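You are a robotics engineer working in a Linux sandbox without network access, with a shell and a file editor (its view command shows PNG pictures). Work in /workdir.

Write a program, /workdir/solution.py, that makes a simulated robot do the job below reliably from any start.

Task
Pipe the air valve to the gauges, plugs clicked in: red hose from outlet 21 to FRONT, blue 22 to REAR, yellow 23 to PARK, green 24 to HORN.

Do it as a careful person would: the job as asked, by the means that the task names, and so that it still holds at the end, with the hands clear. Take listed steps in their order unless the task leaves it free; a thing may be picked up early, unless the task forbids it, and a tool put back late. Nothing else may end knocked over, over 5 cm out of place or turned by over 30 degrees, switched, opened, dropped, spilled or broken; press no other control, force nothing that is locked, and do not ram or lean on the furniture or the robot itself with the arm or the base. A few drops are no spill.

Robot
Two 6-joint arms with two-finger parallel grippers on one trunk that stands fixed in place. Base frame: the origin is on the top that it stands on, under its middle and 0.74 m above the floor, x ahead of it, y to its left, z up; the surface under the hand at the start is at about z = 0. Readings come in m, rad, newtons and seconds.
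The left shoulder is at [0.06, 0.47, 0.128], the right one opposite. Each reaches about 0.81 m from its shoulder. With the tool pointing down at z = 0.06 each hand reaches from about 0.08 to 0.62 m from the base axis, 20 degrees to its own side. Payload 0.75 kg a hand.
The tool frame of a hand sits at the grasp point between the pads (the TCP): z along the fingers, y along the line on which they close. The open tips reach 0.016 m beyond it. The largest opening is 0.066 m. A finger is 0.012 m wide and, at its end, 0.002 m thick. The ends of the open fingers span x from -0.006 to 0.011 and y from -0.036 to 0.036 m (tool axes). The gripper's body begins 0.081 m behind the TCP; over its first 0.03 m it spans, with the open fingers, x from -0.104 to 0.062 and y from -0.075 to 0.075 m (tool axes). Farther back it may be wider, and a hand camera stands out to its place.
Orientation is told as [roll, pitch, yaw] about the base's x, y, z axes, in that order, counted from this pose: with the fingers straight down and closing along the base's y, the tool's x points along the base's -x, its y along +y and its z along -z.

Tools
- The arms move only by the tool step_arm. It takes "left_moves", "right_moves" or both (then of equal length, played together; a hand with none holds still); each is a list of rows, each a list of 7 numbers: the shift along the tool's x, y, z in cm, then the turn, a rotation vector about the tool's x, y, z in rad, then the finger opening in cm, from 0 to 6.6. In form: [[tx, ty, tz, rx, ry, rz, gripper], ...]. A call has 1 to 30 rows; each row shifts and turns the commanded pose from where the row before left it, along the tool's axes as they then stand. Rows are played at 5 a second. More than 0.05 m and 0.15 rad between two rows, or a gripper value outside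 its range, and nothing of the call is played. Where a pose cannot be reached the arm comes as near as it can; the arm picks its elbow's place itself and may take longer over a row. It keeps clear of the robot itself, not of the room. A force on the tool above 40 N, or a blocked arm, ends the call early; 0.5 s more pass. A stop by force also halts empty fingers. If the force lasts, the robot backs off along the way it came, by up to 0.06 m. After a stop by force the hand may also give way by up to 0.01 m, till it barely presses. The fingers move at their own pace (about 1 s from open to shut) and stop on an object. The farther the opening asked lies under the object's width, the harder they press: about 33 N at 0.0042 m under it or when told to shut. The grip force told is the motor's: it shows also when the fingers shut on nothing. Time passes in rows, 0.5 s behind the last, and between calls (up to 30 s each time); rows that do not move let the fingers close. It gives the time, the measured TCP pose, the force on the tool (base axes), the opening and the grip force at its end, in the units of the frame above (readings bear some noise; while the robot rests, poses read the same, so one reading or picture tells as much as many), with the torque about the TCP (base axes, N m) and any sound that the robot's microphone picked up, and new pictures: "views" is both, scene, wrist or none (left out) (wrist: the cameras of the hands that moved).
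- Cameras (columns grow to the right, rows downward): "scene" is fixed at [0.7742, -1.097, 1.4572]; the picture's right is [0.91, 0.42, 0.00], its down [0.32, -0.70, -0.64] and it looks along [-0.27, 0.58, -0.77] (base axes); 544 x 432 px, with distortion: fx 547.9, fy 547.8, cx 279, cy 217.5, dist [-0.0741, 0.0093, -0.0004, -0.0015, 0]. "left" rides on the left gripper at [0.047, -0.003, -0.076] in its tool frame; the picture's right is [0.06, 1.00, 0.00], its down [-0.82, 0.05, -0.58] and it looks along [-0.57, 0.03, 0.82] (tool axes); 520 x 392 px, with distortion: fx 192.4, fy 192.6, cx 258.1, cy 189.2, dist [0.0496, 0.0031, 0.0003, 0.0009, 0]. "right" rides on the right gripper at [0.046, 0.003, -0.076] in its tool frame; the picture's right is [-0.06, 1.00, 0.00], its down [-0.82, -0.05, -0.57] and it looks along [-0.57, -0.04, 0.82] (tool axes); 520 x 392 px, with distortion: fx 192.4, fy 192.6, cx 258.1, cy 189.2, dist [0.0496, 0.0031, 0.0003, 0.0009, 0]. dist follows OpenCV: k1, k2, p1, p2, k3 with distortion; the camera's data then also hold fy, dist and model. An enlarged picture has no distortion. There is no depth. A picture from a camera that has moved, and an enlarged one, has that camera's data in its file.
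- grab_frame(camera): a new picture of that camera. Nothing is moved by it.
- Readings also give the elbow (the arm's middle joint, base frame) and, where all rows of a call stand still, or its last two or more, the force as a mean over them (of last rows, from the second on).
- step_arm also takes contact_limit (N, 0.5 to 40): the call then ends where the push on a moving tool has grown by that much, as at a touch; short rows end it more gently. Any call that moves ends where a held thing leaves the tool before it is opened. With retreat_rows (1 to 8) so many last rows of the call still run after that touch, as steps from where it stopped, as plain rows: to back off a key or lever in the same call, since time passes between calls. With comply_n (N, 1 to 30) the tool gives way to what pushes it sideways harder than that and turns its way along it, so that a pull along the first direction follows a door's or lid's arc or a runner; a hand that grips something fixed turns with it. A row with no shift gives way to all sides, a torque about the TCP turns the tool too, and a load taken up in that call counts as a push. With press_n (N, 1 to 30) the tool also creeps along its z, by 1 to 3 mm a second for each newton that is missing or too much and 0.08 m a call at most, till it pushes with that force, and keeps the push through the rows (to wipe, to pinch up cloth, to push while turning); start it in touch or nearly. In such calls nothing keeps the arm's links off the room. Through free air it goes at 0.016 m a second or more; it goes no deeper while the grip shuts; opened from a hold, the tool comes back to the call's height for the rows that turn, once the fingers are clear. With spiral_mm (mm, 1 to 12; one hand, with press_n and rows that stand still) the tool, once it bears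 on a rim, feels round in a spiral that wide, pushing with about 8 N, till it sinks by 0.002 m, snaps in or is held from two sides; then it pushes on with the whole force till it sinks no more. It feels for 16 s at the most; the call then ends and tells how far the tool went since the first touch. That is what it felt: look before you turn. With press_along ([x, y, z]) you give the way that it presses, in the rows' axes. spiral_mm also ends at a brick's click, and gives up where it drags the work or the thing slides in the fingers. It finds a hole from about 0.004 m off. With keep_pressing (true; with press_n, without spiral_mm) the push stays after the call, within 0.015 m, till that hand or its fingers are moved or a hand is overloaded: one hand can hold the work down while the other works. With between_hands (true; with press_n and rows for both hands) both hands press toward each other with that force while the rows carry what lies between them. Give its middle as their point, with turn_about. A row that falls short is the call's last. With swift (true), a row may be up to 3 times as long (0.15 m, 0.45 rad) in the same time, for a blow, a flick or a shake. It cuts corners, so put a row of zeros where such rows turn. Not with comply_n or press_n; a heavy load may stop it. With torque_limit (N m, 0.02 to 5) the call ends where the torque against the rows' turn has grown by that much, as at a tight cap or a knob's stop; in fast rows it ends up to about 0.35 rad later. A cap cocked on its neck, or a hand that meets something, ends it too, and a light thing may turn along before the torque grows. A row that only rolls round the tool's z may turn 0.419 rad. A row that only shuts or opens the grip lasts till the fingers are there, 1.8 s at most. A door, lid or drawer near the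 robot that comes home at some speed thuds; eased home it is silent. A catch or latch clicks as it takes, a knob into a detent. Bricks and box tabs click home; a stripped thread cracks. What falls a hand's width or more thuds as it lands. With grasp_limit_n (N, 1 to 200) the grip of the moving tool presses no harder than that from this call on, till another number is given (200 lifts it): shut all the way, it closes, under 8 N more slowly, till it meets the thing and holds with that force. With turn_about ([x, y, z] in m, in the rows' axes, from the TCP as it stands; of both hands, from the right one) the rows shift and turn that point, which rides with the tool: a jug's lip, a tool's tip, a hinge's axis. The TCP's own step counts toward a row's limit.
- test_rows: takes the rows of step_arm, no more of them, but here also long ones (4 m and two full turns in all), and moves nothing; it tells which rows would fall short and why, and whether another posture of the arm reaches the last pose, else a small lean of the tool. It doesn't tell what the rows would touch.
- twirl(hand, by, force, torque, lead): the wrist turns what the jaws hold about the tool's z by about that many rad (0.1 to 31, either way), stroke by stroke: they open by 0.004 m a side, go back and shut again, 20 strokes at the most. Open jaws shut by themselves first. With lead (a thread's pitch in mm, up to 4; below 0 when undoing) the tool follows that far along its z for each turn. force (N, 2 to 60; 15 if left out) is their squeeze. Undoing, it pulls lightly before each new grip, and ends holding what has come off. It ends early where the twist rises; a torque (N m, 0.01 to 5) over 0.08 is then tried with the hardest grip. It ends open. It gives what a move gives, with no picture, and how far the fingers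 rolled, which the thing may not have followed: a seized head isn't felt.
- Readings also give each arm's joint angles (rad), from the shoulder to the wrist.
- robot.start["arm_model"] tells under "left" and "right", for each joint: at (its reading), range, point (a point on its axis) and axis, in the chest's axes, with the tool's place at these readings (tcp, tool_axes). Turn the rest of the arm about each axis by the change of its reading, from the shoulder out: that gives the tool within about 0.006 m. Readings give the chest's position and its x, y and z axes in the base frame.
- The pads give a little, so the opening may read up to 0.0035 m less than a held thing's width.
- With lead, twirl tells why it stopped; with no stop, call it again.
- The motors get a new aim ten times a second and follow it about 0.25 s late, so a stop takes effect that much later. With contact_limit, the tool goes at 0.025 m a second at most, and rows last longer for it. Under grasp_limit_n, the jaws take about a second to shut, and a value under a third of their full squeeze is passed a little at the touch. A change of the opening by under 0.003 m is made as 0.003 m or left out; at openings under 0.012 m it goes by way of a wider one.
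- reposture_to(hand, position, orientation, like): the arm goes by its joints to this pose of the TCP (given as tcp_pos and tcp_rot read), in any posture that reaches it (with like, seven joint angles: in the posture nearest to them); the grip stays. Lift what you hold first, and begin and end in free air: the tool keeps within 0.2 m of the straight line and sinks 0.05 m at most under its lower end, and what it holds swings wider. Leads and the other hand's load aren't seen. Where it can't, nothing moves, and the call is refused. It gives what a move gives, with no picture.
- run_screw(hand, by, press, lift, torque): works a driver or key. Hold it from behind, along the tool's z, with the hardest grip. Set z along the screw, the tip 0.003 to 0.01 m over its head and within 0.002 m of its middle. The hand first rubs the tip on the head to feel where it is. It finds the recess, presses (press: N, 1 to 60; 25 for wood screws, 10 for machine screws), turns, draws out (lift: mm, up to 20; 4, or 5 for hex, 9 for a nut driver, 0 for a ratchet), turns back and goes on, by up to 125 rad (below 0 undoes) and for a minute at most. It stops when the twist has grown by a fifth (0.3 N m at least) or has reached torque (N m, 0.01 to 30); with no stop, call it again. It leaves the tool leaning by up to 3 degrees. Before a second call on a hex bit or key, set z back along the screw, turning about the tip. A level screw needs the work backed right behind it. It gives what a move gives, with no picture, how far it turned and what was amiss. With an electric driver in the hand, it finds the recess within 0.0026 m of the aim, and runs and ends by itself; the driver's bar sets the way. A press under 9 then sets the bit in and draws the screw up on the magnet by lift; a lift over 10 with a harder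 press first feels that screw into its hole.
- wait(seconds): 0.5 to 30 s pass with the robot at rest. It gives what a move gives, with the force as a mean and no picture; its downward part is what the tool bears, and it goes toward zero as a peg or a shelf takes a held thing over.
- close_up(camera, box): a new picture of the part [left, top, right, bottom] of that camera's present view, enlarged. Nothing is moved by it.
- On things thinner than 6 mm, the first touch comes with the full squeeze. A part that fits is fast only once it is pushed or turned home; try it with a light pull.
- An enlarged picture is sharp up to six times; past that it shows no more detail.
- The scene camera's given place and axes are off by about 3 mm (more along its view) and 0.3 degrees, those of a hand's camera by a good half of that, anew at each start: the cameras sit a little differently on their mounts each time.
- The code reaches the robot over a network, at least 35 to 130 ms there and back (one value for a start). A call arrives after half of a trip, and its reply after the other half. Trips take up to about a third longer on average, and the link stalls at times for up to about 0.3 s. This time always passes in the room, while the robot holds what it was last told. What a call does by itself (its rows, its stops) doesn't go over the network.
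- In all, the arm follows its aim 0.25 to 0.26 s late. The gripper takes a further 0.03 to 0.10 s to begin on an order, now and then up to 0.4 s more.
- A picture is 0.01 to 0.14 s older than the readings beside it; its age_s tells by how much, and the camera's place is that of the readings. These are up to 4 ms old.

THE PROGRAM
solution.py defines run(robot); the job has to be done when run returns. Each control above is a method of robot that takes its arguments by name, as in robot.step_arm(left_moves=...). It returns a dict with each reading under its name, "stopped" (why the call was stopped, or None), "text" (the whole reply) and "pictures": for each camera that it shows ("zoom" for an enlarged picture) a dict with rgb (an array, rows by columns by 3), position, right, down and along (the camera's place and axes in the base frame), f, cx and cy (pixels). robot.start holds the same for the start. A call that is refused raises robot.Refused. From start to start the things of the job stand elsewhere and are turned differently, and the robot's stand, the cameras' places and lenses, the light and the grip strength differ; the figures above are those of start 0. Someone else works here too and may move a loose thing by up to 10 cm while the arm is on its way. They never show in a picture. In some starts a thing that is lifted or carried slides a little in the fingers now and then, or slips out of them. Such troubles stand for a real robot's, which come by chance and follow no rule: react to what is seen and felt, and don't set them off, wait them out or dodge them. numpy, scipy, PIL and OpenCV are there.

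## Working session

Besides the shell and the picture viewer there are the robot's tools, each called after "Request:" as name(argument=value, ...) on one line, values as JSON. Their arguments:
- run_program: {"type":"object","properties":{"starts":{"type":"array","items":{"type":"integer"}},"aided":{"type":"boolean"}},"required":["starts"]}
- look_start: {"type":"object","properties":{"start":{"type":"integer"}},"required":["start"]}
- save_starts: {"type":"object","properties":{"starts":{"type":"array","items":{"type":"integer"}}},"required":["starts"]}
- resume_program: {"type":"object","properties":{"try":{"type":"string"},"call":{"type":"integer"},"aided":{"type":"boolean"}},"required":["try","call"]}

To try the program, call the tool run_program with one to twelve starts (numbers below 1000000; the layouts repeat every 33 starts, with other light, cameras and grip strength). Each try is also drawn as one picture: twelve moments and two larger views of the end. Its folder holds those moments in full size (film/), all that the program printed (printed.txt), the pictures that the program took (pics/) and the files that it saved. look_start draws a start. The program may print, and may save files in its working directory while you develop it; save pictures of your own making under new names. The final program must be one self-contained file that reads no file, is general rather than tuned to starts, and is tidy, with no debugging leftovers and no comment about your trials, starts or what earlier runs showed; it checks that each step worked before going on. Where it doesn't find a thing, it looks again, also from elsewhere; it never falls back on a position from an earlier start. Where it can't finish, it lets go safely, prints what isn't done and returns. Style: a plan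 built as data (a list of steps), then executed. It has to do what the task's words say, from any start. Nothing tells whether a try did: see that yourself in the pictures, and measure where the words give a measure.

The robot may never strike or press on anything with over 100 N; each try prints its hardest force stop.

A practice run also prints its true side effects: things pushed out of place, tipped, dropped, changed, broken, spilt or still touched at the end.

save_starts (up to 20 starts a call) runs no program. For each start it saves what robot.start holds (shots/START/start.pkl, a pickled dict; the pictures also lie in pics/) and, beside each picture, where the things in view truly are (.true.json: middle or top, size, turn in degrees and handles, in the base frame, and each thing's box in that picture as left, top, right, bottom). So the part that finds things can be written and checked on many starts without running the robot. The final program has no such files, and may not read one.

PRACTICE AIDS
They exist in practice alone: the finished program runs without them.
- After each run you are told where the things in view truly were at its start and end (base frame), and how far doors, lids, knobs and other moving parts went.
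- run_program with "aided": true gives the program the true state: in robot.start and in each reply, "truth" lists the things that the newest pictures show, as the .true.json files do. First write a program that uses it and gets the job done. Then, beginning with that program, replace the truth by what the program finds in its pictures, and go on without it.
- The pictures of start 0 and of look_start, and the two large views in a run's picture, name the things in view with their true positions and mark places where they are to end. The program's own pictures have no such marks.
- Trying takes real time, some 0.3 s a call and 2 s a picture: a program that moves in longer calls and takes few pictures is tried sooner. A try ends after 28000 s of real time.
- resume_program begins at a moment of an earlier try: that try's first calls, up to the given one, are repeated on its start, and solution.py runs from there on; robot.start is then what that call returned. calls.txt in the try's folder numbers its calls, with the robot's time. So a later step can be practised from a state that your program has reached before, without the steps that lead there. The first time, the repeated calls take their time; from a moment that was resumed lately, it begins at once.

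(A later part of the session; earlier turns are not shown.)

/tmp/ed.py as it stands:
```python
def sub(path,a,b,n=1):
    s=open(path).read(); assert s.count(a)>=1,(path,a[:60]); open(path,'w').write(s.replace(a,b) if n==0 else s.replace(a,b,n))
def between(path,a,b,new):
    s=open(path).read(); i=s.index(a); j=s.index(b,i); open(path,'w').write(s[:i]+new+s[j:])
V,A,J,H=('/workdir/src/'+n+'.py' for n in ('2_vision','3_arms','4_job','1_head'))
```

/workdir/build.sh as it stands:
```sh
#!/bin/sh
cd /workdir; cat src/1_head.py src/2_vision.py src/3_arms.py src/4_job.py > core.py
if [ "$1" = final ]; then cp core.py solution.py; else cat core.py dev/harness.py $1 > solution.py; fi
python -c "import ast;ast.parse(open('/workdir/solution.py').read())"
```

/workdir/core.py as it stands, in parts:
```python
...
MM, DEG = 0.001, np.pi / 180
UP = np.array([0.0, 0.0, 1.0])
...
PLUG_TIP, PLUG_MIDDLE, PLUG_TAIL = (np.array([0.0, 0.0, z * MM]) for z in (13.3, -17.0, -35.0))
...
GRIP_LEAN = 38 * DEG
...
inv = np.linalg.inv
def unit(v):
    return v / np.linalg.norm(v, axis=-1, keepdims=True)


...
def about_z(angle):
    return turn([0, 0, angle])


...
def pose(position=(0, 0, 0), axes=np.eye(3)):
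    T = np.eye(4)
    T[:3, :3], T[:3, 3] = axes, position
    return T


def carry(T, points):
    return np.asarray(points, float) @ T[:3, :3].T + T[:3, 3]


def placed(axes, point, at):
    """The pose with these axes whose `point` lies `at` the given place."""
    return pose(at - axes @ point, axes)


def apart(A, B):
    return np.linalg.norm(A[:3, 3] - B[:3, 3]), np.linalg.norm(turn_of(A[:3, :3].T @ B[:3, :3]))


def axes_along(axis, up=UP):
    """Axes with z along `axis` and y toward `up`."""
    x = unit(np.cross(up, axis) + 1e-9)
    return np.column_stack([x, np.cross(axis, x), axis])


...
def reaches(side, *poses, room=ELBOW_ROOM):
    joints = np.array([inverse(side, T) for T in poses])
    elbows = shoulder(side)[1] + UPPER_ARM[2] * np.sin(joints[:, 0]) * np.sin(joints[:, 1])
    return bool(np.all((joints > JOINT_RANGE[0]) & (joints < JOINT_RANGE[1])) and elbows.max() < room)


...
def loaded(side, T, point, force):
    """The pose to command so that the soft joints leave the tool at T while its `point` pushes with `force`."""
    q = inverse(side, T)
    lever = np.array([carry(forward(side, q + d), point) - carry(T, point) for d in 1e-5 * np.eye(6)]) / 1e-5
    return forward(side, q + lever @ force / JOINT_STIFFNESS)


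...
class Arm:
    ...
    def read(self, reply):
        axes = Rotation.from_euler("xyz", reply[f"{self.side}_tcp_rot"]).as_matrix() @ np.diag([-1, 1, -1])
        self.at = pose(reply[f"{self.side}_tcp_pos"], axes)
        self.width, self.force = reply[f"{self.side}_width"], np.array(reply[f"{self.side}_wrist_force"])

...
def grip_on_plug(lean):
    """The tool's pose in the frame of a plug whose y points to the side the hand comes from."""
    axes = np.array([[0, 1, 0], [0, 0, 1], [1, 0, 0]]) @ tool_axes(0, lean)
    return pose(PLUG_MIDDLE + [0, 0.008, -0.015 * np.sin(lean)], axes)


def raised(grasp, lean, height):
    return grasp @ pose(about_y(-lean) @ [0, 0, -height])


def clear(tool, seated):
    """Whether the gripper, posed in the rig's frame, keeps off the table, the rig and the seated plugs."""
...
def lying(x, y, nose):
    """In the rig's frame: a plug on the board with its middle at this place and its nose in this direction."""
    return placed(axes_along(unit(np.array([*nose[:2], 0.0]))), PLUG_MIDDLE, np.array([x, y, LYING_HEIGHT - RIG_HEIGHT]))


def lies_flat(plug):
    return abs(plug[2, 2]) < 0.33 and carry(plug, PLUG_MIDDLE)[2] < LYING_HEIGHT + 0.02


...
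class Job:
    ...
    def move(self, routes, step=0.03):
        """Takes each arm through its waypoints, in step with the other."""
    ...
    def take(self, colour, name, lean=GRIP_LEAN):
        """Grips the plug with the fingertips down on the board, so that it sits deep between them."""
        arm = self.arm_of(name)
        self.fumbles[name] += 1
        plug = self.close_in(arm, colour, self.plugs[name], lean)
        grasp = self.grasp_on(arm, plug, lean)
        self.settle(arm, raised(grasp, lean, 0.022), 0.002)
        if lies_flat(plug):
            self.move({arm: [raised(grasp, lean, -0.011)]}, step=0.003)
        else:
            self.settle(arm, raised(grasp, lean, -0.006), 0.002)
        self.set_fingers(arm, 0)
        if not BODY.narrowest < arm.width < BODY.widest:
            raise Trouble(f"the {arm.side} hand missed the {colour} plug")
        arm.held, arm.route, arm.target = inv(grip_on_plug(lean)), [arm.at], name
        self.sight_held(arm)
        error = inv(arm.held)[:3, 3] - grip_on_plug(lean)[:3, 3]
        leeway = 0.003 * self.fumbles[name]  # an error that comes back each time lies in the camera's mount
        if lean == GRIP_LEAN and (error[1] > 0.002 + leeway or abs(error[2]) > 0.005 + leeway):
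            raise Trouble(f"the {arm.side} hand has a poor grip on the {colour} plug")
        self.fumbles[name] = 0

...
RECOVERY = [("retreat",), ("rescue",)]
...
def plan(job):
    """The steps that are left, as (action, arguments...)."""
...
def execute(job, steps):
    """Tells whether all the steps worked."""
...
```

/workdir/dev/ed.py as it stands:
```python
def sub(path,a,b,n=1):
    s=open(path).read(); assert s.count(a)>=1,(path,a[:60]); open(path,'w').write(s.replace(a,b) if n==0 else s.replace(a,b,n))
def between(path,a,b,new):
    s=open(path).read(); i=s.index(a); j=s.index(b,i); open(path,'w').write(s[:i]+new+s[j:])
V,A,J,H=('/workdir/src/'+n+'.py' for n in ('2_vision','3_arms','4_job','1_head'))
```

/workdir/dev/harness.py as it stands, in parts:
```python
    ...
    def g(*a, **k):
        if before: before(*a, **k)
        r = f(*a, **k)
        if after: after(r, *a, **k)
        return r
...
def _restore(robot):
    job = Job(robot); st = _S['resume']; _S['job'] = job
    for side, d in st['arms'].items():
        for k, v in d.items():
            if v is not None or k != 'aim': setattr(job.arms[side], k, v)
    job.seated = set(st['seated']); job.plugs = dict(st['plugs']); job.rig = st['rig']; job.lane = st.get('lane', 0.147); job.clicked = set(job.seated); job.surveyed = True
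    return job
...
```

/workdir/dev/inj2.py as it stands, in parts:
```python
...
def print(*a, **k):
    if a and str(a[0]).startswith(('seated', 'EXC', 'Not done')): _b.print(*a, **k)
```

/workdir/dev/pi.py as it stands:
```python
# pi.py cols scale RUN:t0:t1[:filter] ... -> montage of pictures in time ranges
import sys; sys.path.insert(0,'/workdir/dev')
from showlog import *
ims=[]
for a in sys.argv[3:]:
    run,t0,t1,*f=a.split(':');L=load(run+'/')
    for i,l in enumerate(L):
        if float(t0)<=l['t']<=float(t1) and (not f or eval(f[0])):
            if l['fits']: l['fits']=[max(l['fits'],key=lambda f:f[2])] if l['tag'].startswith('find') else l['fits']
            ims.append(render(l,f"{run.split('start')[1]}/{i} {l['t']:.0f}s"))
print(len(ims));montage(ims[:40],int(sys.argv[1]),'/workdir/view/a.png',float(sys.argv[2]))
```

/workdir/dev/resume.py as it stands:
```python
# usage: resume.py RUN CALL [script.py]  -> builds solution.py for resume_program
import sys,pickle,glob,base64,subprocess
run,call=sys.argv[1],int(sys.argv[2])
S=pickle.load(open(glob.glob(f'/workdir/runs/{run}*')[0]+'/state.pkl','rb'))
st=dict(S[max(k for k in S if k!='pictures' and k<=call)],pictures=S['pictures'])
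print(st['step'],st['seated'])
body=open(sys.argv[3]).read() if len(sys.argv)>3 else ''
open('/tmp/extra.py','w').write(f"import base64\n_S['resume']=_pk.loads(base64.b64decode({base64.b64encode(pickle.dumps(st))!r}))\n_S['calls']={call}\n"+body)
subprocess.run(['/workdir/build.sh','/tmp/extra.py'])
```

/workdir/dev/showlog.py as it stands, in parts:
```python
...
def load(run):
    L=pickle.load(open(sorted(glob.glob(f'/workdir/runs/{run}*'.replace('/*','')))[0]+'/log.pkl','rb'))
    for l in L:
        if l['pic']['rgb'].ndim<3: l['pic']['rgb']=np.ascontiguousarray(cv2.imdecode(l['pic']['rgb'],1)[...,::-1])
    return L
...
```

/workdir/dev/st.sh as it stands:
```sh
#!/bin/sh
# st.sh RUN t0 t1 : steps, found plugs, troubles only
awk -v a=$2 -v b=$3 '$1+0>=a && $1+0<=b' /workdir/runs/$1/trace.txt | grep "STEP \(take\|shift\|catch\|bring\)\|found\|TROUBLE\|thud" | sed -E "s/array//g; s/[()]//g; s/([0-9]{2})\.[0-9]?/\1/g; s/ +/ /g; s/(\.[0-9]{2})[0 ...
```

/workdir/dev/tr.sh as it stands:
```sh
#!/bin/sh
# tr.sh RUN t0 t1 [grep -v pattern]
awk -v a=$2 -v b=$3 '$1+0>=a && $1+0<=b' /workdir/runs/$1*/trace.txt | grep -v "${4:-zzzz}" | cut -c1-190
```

```bash
cd /workdir; grep -c "leant" runs/059_*/trace.txt; grep -h "FERRULE\|BODY" runs/059_*/trace.txt | awk '{print $2, $4}' | sort | uniq -c | tr '\n' ';'; echo; dev/tr.sh 059_start407 545 725 "pic .* \(port\|rig\) q" | grep -v "moved right" | cut -c1-170 | head -90
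```

```text
runs/059_start405/trace.txt:0
runs/059_start407/trace.txt:0
runs/059_start416/trace.txt:0
runs/059_start426/trace.txt:0
      3 BODY 0.0133;      2 BODY 0.0134;      5 BODY 0.0136;      1 BODY 0.0137;      2 BODY 0.014;      3 BODY 0.0144;      1 BODY 0.0148;      8 BODY 0.0152;      1 BODY 0.0154;      1 BODY 0.0156;     20 FERRULE 0.008;      3 FERRULE 0.0081;      4 FERRULE 0.0084;
547   settled [ 0.2 -0.8  0. ] 0.5
549   FERRULE w 0.0081
549 INJECT weak REAR
553   rock 11 3 tip [ 1.1  2.3 -9. ] F [ 1.   0.9 10.8] w 0.0081 call 264
556   feel 0 0.003 tip [ 1.2  2.3 -9.1] F [-1.4  5.4  3.2] w 0.0081 call 265
558     pic 108 plug q 0.75 d [0.6 0.  0.7] rot [  4.2   1.2 -30.9]
558     pic 109 plug q 0.67 d [0.1 0.2 0.2] rot [-1.5 -0.1  0.9]
558   held [27.7  2.5 32.8] 50.7 off [  1.5  -0.2 -16. ] w 0.0263 TRUE z 0.074 tilt 2
563   settled [ 0.7 -0.2 -0.4] 0.3
564   BODY w 0.0134
567   feel -4 0.004 tip [ 1.   0.9 -7.4] F [ 0.2  1.5 -3.5] w 0.0134 call 271
570     moved left [-0.9  2.6 -4.8]
570 STEP enter REAR call 272
570     pic 110 plug q 0.75 d [-0.   0.3 -0.1] rot [  0.1   0.1 -29.5]
570     pic 111 plug q 0.69 d [0.1 0.2 0.3] rot [-0.2  0.1 -0.3]
570   held [14.4  2.5 21.3] 48.5 off [ 2.  -1.7  1.3] w 0.0134 TRUE z 0.103 tilt 1
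573   !! call 275 stopped in row 6 (left hand): the held thing left the tool; the commanded pose is now the measured one []
573 TROUBLE the plug slipped out of the left hand
573 STEP retreat  call 275
576     moved left [-0.9  3.9 -3.6]
581     moved left [-0.4 -0.1  0. ]
581 STEP lay_down  call 280
583     moved left [-3.8 -0.8 -2.1]
584     moved left [-3.1  0.5 -2.1]
584 STEP pick_up blue ['REAR'] call 282
584 STEP find blue ['REAR'] call 282
584     moved left [-3.   0.5 -2. ]
585     moved left [-2.9  0.4 -1.9]
585     pic 114 plug q 0.45 d [-20.4 -18.4 -20.2] rot [ 87.9  37.9 -33.3]
585     pic 114 plug q 0.45 d [-0.3 -0.3 -0.4] rot [0.  0.2 0.4]
585     pic 114 plug q 0.46 d [-15.5 -23.6 -35.8] rot [-11.   -2.1   7.3]
585     pic 115 plug q 0.61 d [1.8 0.7 3.5] rot [ 24.6 115.3 115.6]
585     pic 115 plug q 0.62 d [-0.2 -0.2 -0.3] rot [-0.8  0.3  0.3]
585     pic 115 plug q 0.48 d [ 0.2  0.5 -0. ] rot [-0.   0.2  0.1]
585     pic 116 plug q 0.33 d [ 6.1 16.2 18.3] rot [111.3  88.5  17.8]
585     pic 116 plug q 0.35 d [-3.7 -0.7 -0.6] rot [-1.6  6.8 -1.4]
585     pic 116 plug q 0.32 d [-0.3 -4.5 -9.3] rot [-0.5 -1.8  2.8]
585     pic 117 plug q 0.23 d [-2.6 -9.1 -7.1] rot [ 15.1 115.  103.1]
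585     pic 117 plug q 0.36 d [-22.3 -16.1 -39.5] rot [ 6.7 -3.1  4.5]
585     pic 117 plug q 0.36 d [-29.3 -21.  -50.6] rot [ 8.2 -0.7  4.5]
585     pic 118 plug q 0.32 d [-1.6  7.8 11. ] rot [-34.  -81.4 -85.6]
585     pic 118 plug q 0.32 d [ -8.4 -11.9 -16.1] rot [-2.7 -2.5  4.3]
585     pic 118 plug q 0.19 d [ -9.4 -14.4 -22.7] rot [-2.1 -2.5  1.2]
624     moved left [-1.   0.6 -1.3]
626     moved left [ 1.3 -1.1 -4.5]
626     pic 121 plug q 0.82 d [2.3 4.2 0.1] rot [ 25.3 120.  113.4]
626     pic 121 plug q 0.82 d [0. 0. 0.] rot [ 0. -0. -0.]
626     pic 121 plug q 0.52 d [0.6 1.5 0. ] rot [ 4.1 -1.7 -1.3]
635     moved left [-3.7  3.5 -3.3]
635   found {'REAR': (array([ 25.8, 328. , -40.4]), array([ 0.4,  0.9, -0.1]))}
635 STEP take blue REAR 0.0 call 297
637     moved left [ 0.8  1.9 -0.9]
637     pic 122 plug q 0.76 d [ 7.7 -8.5  1.3] rot [-0.1 -1.6 -1.6]
639     moved left [2.8 0.8 2.3]
639     pic 123 plug q 0.76 d [-0.3 -2.4  0.2] rot [-0.1  0.1 -0.2]
643   settled [ 1.5  0.3 -0.6] 0.1
646     moved left [ 3.1 -0.2  9.3]
647   !! call 304 stopped in row 1 (left hand): the force on the tool passed its limit at 47 N (the readings are from after the stop); the commanded pose is now the mea [
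647 TROUBLE a move was stopped: stopped in row 1 (left hand): the force on the tool passed its limit at 47 N (the readings are from after the stop); the commanded pose is
647 STEP retreat  call 304
652     moved left [-5.3  3.  -5.1]
652 STEP lay_down  call 308
654     moved left [-3.7 -2.4 -5. ]
654     moved left [-2.9 -2.4 -4.1]
654 STEP pick_up blue ['REAR'] call 310
654 STEP find blue ['REAR'] call 310
655     moved left [-2.8 -2.4 -4. ]
656     moved left [-2.6 -2.4 -3.8]
656     pic 126 plug q 0.41 d [-27.5 -24.1 -36.6] rot [-41.1 -96.9 -91. ]
656     pic 126 plug q 0.46 d [ -8.  -10.5 -15.7] rot [-4.  -9.   1.6]
656     pic 126 plug q 0.44 d [ 6.8 11.4 18.1] rot [ 13.8  -5.5 -10.3]
656     pic 127 plug q 0.65 d [2.  0.9 3.7] rot [ 24.6 119.2 113.2]
656     pic 127 plug q 0.65 d [0.  0.  0.1] rot [ 0.1  0.  -0.1]
656     pic 127 plug q 0.47 d [ 0.5  1.2 -0.1] rot [ 8.1 -3.4 -3.5]
656     pic 128 plug q 0.40 d [ 4.3  5.5 11.1] rot [27.2 87.5 31.6]
656     pic 128 plug q 0.41 d [ 0. -0.  0.] rot [-0.3 -0.   0.1]
656     pic 128 plug q 0.33 d [10.7  3.1  5.1] rot [ 0.1 -4.3  2. ]
656     pic 129 plug q 0.36 d [-27.6 -13.9 -59.8] rot [ 12.1 120.4 108.9]
656     pic 129 plug q 0.37 d [-0.4 -0.3 -0.6] rot [-0.8  0.2  0.3]
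656     pic 129 plug q 0.34 d [ -8.4  -4.7 -13.9] rot [14.4 -1.3 -5.4]
656     pic 130 plug q 0.34 d [ 4.6 12.1 15.7] rot [-21.7 -74.9 -88.4]
656     pic 130 plug q 0.34 d [-4.2 -5.7 -8. ] rot [-0.8 -0.7  0.5]
656     pic 130 plug q 0.22 d [19.3 27.9 38.5] rot [ 13.5  -6.3 -16.8]
695     moved left [-0.9 -2.  -2.9]
697     moved left [ 2.2 -3.3 -4.1]
697     pic 133 plug q 0.83 d [2.3 4.4 0.7] rot [ 25.8 119.5 113.3]
697     pic 133 plug q 0.82 d [-0.  -0.  -0.1] rot [-0.   0.1  0. ]
697     pic 133 plug q 0.52 d [0.6 1.4 0. ] rot [ 3.9 -1.7 -1.2]
703     moved left [-2.8  2.3 -4.4]
703   found {'REAR': (array([ 26.5, 328. , -40. ]), array([ 0.4,  0.9, -0.1]))}
```

```bash
cd /workdir && python dev/pi.py 4 0.6 "059_start407:625:650" "059_start407:700:720:take"
```

```text
Traceback (most recent call last):
  File "/workdir/dev/pi.py", line 8, in <module>
    if float(t0)<=l['t']<=float(t1) and (not f or eval(f[0])):
                                                  ~~~~^^^^^^
  File "<string>", line 1, in <module>
NameError: name 'take' is not defined
```

View /workdir/view/a.png

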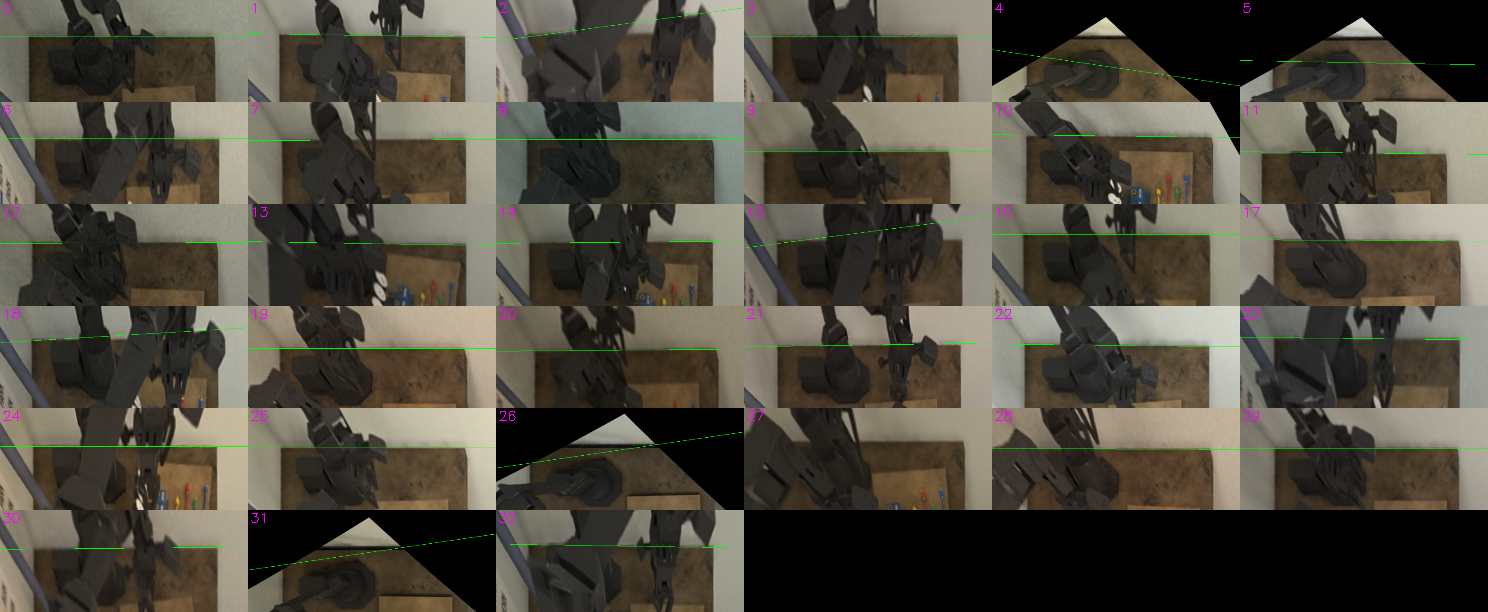

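```bash
cd /workdir && python dev/pi.py 4 0.65 "059_start407:584:586" "059_start407:624:650"; grep -h "gripped" runs/056_start40[57]/trace.txt runs/059_start407/trace.txt | cut -c1-80 | head -30; grep -h "gripped" runs/056*/trace.txt | sed -E 's/.*F \[ *//; s/\]//' | awk '{f=sqrt($1*$1+$2*$2+$3*$3); if(f>m)m=f; s+=f; n++} END{print "mean",s/n,"max",m,n}'
```

```text
12
40   gripped right z 0.0224 F [-2.3 -0.2 13.1]
54   gripped left z 0.0292 F [ 0.5 -0.1  2.3]
189   gripped right z 0.0222 F [0.2 0.7 3.8]
206   gripped left z 0.0278 F [ 1.4 -1.8  5.2]
348   gripped left z 0.0296 F [-2.4  0.5 11.8]
401   gripped right z 0.022 F [-4.1  0.4 13.3]
415   gripped left z 0.0286 F [-1.   0.6  2.7]
566   gripped right z 0.0216 F [-3.1  0.8 12.8]
590   gripped left z 0.0306 F [ 0.5 -2.   5.6]
40   gripped right z 0.0204 F [-2.3  0.2 11.7]
54   gripped left z 0.032 F [ 0.9 -1.5  6.9]
101   gripped right z 0.0208 F [-2.6 -1.9  6.7]
115   gripped left z 0.032 F [0.2 0.3 6.4]
252   gripped right z 0.0199 F [-1.   1.6 10.1]
270   gripped left z 0.0327 F [-0.1 -0.6  5.2]
424   gripped left z 0.0297 F [ 2.2 -2.  11.1]
478   gripped right z 0.0227 F [ 1.8  1.2 11.5]
491   gripped left z 0.0322 F [ 1.8 -2.   6.9]
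637   gripped right z 0.0199 F [-2.5  0.   9.2]
655   gripped left z 0.032 F [ 4.2 -3.6  8.1]
700   gripped right z 0.0199 F [-3.2 -0.6 11.2]
713   gripped left z 0.032 F [ 3.2 -3.7  6.8]
814   gripped right z 0.0202 F [-1.7  0.   8.6]
828   gripped left z 0.0321 F [ 3.  -4.   8.1]
64   gripped right z 0.0206 F [-1.9  0.2  8.5]
78   gripped left z 0.0323 F [ 0.9 -1.6  7.2]
130   gripped right z 0.0212 F [-2.1 -0.3  8.5]
147   gripped left z 0.0323 F [ 1.6 -0.6  8.6]
356   gripped right z 0.0194 F [-0.7  2.   7.6]
374   gripped left z 0.0327 F [ 1.2 -2.5  5.5]
mean 7.21226 max 15.4638 112
```

View /workdir/view/a.png

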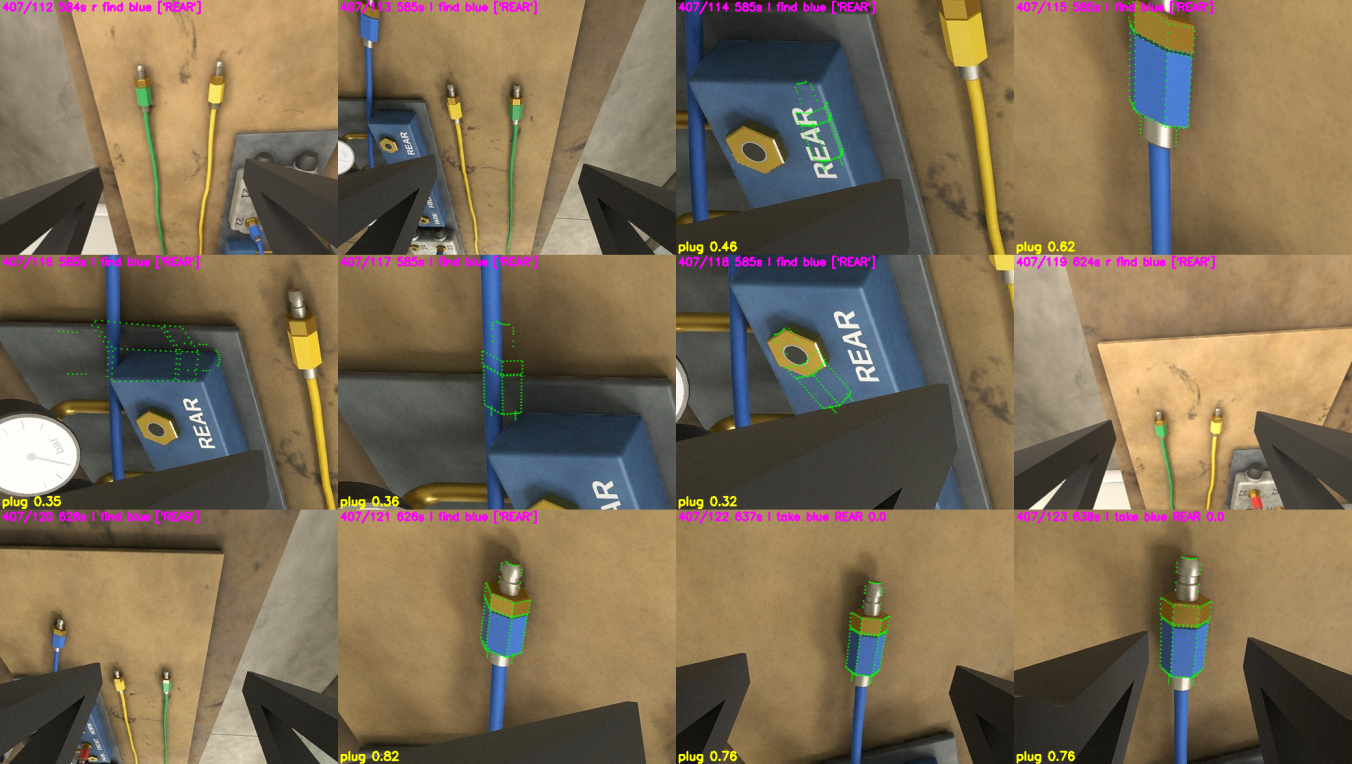

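```bash
cd /workdir && cat > /tmp/comp.py <<'EOF'
exec(open('/workdir/core.py').read())
def give(side,p,nose,lean):
    plug=placed(axes_along(unit(np.array([*nose,0.]))),PLUG_MIDDLE,np.array([*p,0.0195])); g=plug@grip_on_plug(lean*DEG)
    return round((g[2,3]-loaded(side,g,np.zeros(3),-20*UP)[2,3])*1000,1)
print('this case',give('left',(0.248,0.315),(0.35,0.93),0),give('left',(0.248,0.315),(0.35,0.93),15))
for p in ((0.315,0.175),(0.357,0.28),(0.396,0.341),(0.357,0.37),(0.39,0.42),(0.5,0.23)): print('left',p,give('left',p,(0,1),38),give('left',p,(0,1),15))
for p in ((0.34,-0.332),(0.39,-0.352),(0.47,-0.19)): print('right',p,give('right',p,(0,-1),38))
EOF
python /tmp/comp.py
```

```text
this case 9.2 8.7
left (0.315, 0.175) 19.1 17.9
left (0.357, 0.28) 16.3 15.2
left (0.396, 0.341) 16.9 15.8
left (0.357, 0.37) 13.5 12.6
left (0.39, 0.42) 14.9 14.1
left (0.5, 0.23) 29.9 28.3
right (0.34, -0.332) 13.4
right (0.39, -0.352) 16.2
right (0.47, -0.19) 29.3
```

```bash
cd /workdir/dev && python - <<'EOF'
from ed import *
sub(J, '''            self.move({arm: [raised(grasp, lean, -0.011)]}, step=0.003)
''', '''            give = apart(grasp, loaded(arm.side, grasp, np.zeros(3), -16 * UP))[0]  # small near the shoulder
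            self.move({arm: [raised(grasp, lean, -min(give, 0.011))]}, step=0.003)
''')
EOF
cat > /tmp/go_on.py <<'EOF'
def _run(robot):
    job = _restore(robot)
    done = execute(job, plan(job))
    for _ in range(5):
        done = done or execute(job, RECOVERY) and execute(job, plan(job))
EOF
cd .. && sed -i 's/; job.clicked = set(job.seated)//' dev/harness.py && python - <<'EOF'
exec(open('/tmp/comp.py').read().split("def give")[0])
for side,p,nose,lean in (('left',(0.248,0.315),(0.35,0.93),0),('left',(0.248,0.315),(0.35,0.93),15),('left',(0.357,0.37),(0,1),38),('right',(0.34,-0.332),(0,-1),38)):
    g=placed(axes_along(unit(np.array([*nose,0.]))),PLUG_MIDDLE,np.array([*p,0.0195]))@grip_on_plug(lean*DEG); L=loaded(side,g,np.zeros(3),-16*UP)
    print(side,p,lean,round(apart(g,L)[0]*1000,1),round((g-L)[2,3]*1000,1))
EOF
python dev/resume.py 059_start407 282 /tmp/go_on.py
```

```text
left (0.248, 0.315) 0 11.1 7.4
left (0.248, 0.315) 15 9.8 7.0
left (0.357, 0.37) 38 12.6 10.8
right (0.34, -0.332) 38 12.3 10.8
find blue ['REAR'] {'22', 'FRONT', '21'}
```

```bash
cd /workdir/dev && python - <<'EOF'
from ed import *
sub(J, 'give = apart(grasp, loaded(arm.side, grasp, np.zeros(3), -16 * UP))[0]', 'give = grasp[2, 3] - loaded(arm.side, grasp, np.zeros(3), -16 * UP)[2, 3]')
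EOF
cd .. && python dev/resume.py 059_start407 282 /tmp/go_on.py && grep -n "give" solution.py | head -5
```

```text
find blue ['REAR'] {'21', '22', 'FRONT'}
72:    """All rotation vectors made of these angles, given in degrees."""
87:    """The pose with these axes whose `point` lies `at` the given place."""
428:        """The share of a stretch of the plug's axis, given in mm, that has this colour."""
465:    """Joint angles for a tool pose; one too far away gives a straight elbow, which is outside JOINT_RANGE."""
916:            give = grasp[2, 3] - loaded(arm.side, grasp, np.zeros(3), -16 * UP)[2, 3]  # small near the shoulder
```

Request:
resume_program(try="059_start407", call=282, aided=true)

```text
start 407: the program ran to its end; ended at 1893 s after 689 calls; force stops 0; side effects: none; picture: runs/060_start407/film.png
truly, at the start (base frame, m): red air hose middle [0.373, 0.027, 0.016]; red hose plug middle [0.389, -0.226, 0.019], turned -86.0 degrees; red hose plug middle [0.357, 0.28, 0.019], turned -85.0 degrees; blue air hose middle [0.452, 0.032, 0.016]; blue hose plug middle [0.469, -0.22, 0.019], turned -85.0 degrees; blue hose plug middle [0.437, 0.286, 0.019], turned -85.0 degrees; yellow air hose middle [0.337, -0.039, 0.016]; yellow hose plug middle [0.353, -0.292, 0.019], turned -86.0 degrees; yellow hose plug middle [0.321, 0.214, 0.019], turned -85.0 degrees; green air hose middle [0.417, -0.034, 0.016]; green hose plug middle [0.433, -0.287, 0.019], turned -86.0 degrees; green hose plug middle [0.401, 0.219, 0.019], turned -85.0 degrees; air valve test rig middle [0.23, -0.014, 0.058], turned 94.0 degrees; air valve job board middle [0.317, -0.008, 0.006], turned 94.0 degrees
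truly, at the end (base frame, m): red air hose middle [0.261, -0.051, 0.196]; red hose plug middle [0.27, -0.163, 0.07], turned 73.0 degrees; red hose plug middle [0.248, 0.061, 0.071], turned 80.0 degrees; blue air hose middle [0.26, 0.061, 0.11]; blue hose plug middle [0.267, -0.103, 0.07], turned 58.0 degrees; blue hose plug middle [0.359, 0.243, 0.023], turned 128.0 degrees; yellow air hose middle [0.336, -0.039, 0.016]; yellow hose plug middle [0.348, -0.293, 0.019], turned -88.0 degrees; yellow hose plug middle [0.322, 0.214, 0.019], turned -85.0 degrees; green air hose middle [0.417, -0.034, 0.016]; green hose plug middle [0.433, -0.287, 0.019], turned -86.0 degrees; green hose plug middle [0.405, 0.219, 0.019], turned -88.0 degrees; air valve job board middle [0.318, -0.009, 0.006], turned 94.0 degrees; air valve test rig middle [0.23, -0.015, 0.058], turned 93.0 degrees
835s [shift left] Step pick_up did not work: a blue plug is out of reach.
1063s [shift left] Step pick_up did not work: a blue plug is out of reach.
1293s [shift left] Step pick_up did not work: a blue plug is out of reach.
1516s [shift left] Step pick_up did not work: a blue plug is out of reach.
1666s [shift left] Step pick_up did not work: the plug slipped out of the left hand.
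1892s [shift left] Step pick_up did not work: a blue plug is out of reach.
seated 3 real 2656
```

```bash
cd /workdir && dev/st.sh 060_start407 580 900; grep "gripped" runs/060_start407/trace.txt | head -3; python - <<'EOF'
import pickle
exec(open('/workdir/core.py').read())
np.set_printoptions(precision=2,suppress=True,linewidth=200)
st=pickle.load(open('/workdir/runs/060_start407/state.pkl','rb')); ks=sorted(k for k in st if k!='pictures')
seen=[]
class A: side='left'
for k in ks:
    p=st[k]['plugs'].get('REAR')
    if p is not None and not any(np.allclose(p,q) for q in seen):
        seen.append(p); rig=st[k]['rig']
        plug=pose(p[:3,3],axes_along(p[:3,2])); local=inv(rig)@plug
        if lies_flat(plug): local=lying(*carry(local,PLUG_MIDDLE)[:2],local[:3,2])
        out=[]
        for roll in (0,10,-10,20,-20):
            way=[raised(pose(axes=about_z(roll*DEG))@grip_on_plug(GRIP_LEAN),GRIP_LEAN,h) for h in (0,0.03,0.06)]
            out.append(''.join('R' if not reaches('left',plug@T) else 'C' if not clear(local@T,st[k]['seated']) else '.' for T in way))
        print(k,carry(inv(rig)@p,PLUG_MIDDLE)*1000,(inv(rig)@p)[:3,2],lies_flat(p),out)
    if len(seen)>8: break
print(st[k]['lane'])
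EOF
```

```text
631 found {'REAR': [ 25, 327, -40], [ 0.4, 0.9, -0.1]}
631 STEP take blue REAR 0.0
644 STEP shift left
664 found {'REAR': [146, 266, -39], [ 0.8, 0.6, -0.2]}
664 STEP take blue REAR 0.26
678 STEP shift left
699 found {'REAR': [154, 270, -39 ], [ 0.8, 0.6, -0.1]}
699 STEP take blue REAR 0.26
720 STEP shift left
742 found {'REAR': [158, 280, -39], [ 0.8, 0.6, -0.1]}
742 STEP take blue REAR 0.26
755 STEP shift left
777 found {'REAR': [148, 276, -39 ], [ 0.8, 0.6, -0.1]}
777 STEP take blue REAR 0.26
790 STEP shift left
811 found {'REAR': [144, 274, -39], [ 0.8, 0.6, -0.2]}
811 STEP take blue REAR 0.26
824 STEP shift left
835 TROUBLE a blue plug is out of reach
853 found {'REAR': [152, 273, -39], [ 0.8, 0.6, -0.1]}
853 STEP take blue REAR 0.26
870 STEP shift left
893 found {'REAR': [151, 272, -39], [ 0.8, 0.6, -0.1]}
893 STEP take blue REAR 0.26
644   gripped left z 0.027 F [-4.4  4.6 18.4]
678   gripped left z 0.0277 F [-0.7  1.8  7.6]
720   gripped left z 0.028 F [-0.9  2.9  7.5]
282 [215.04 301.02 -39.62] [-0.05  0.99  0.1 ] True ['...', '...', '...', '...', '...']
297 [ 19.04 311.85 -39.55] [ 0.37  0.93 -0.07] True ['CCC', 'CCC', 'CCC', 'CCC', 'CCC']
316 [132.73 256.77 -36.12] [ 0.8   0.56 -0.19] True ['CC.', 'CC.', 'C..', 'CC.', 'C.C']
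335 [140.6  260.82 -36.93] [ 0.79  0.59 -0.12] True ['CC.', 'CC.', 'CC.', 'CC.', 'CC.']
356 [145.33 270.23 -37.72] [ 0.77  0.63 -0.11] True ['CC.', 'CC.', 'CC.', 'CC.', 'CC.']
375 [135.89 265.45 -36.53] [ 0.77  0.62 -0.14] True ['CC.', 'CC.', 'CC.', 'CC.', 'CC.']
394 [131.05 263.96 -36.32] [ 0.77  0.62 -0.17] True ['CC.', 'CC.', 'C..', 'CC.', 'C.C']
419 [139.37 263.26 -36.67] [ 0.79  0.59 -0.14] True ['CC.', 'CC.', 'CC.', 'CC.', 'CC.']
439 [138.14 262.73 -37.05] [ 0.8   0.58 -0.14] True ['CC.', 'CC.', 'CC.', 'CC.', 'C..']
0.1469124117647512
```

View /workdir/runs/060_start407/film.png

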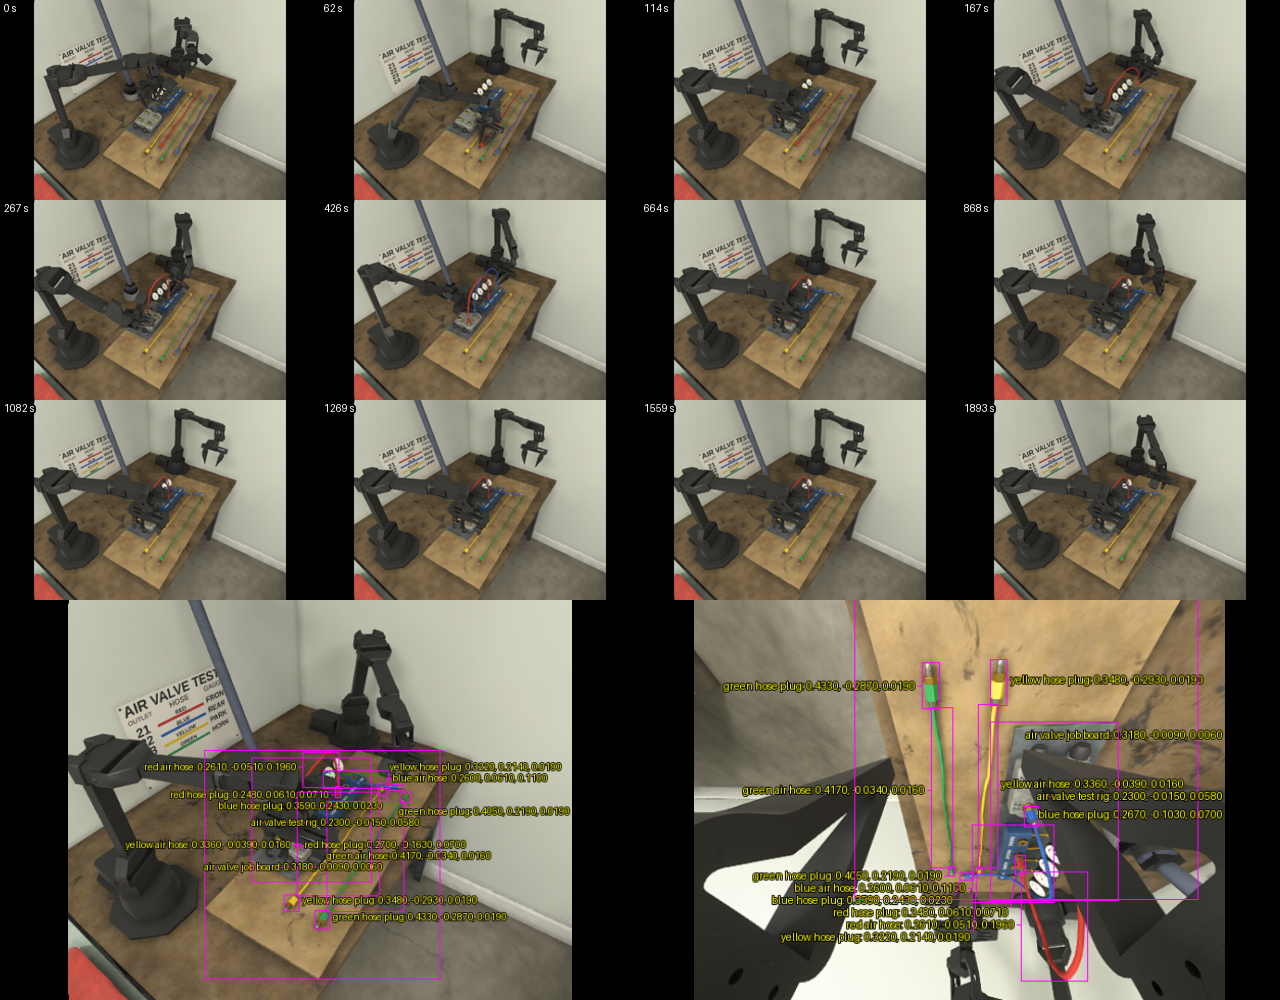

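```bash
cd /workdir; ls; cat build.sh; wc -l src/*.py
```

```text
build.sh
core.py
dev
pics
runs
shots
solution.py
src
start0
view
#!/bin/sh
cd /workdir; cat src/1_head.py src/2_vision.py src/3_arms.py src/4_job.py > core.py
if [ "$1" = final ]; then cp core.py solution.py; else cat core.py dev/harness.py $1 > solution.py; fi
python -c "import ast;ast.parse(open('/workdir/solution.py').read())"
  110 src/1_head.py
  325 src/2_vision.py
  139 src/3_arms.py
  702 src/4_job.py
 1276 total
```

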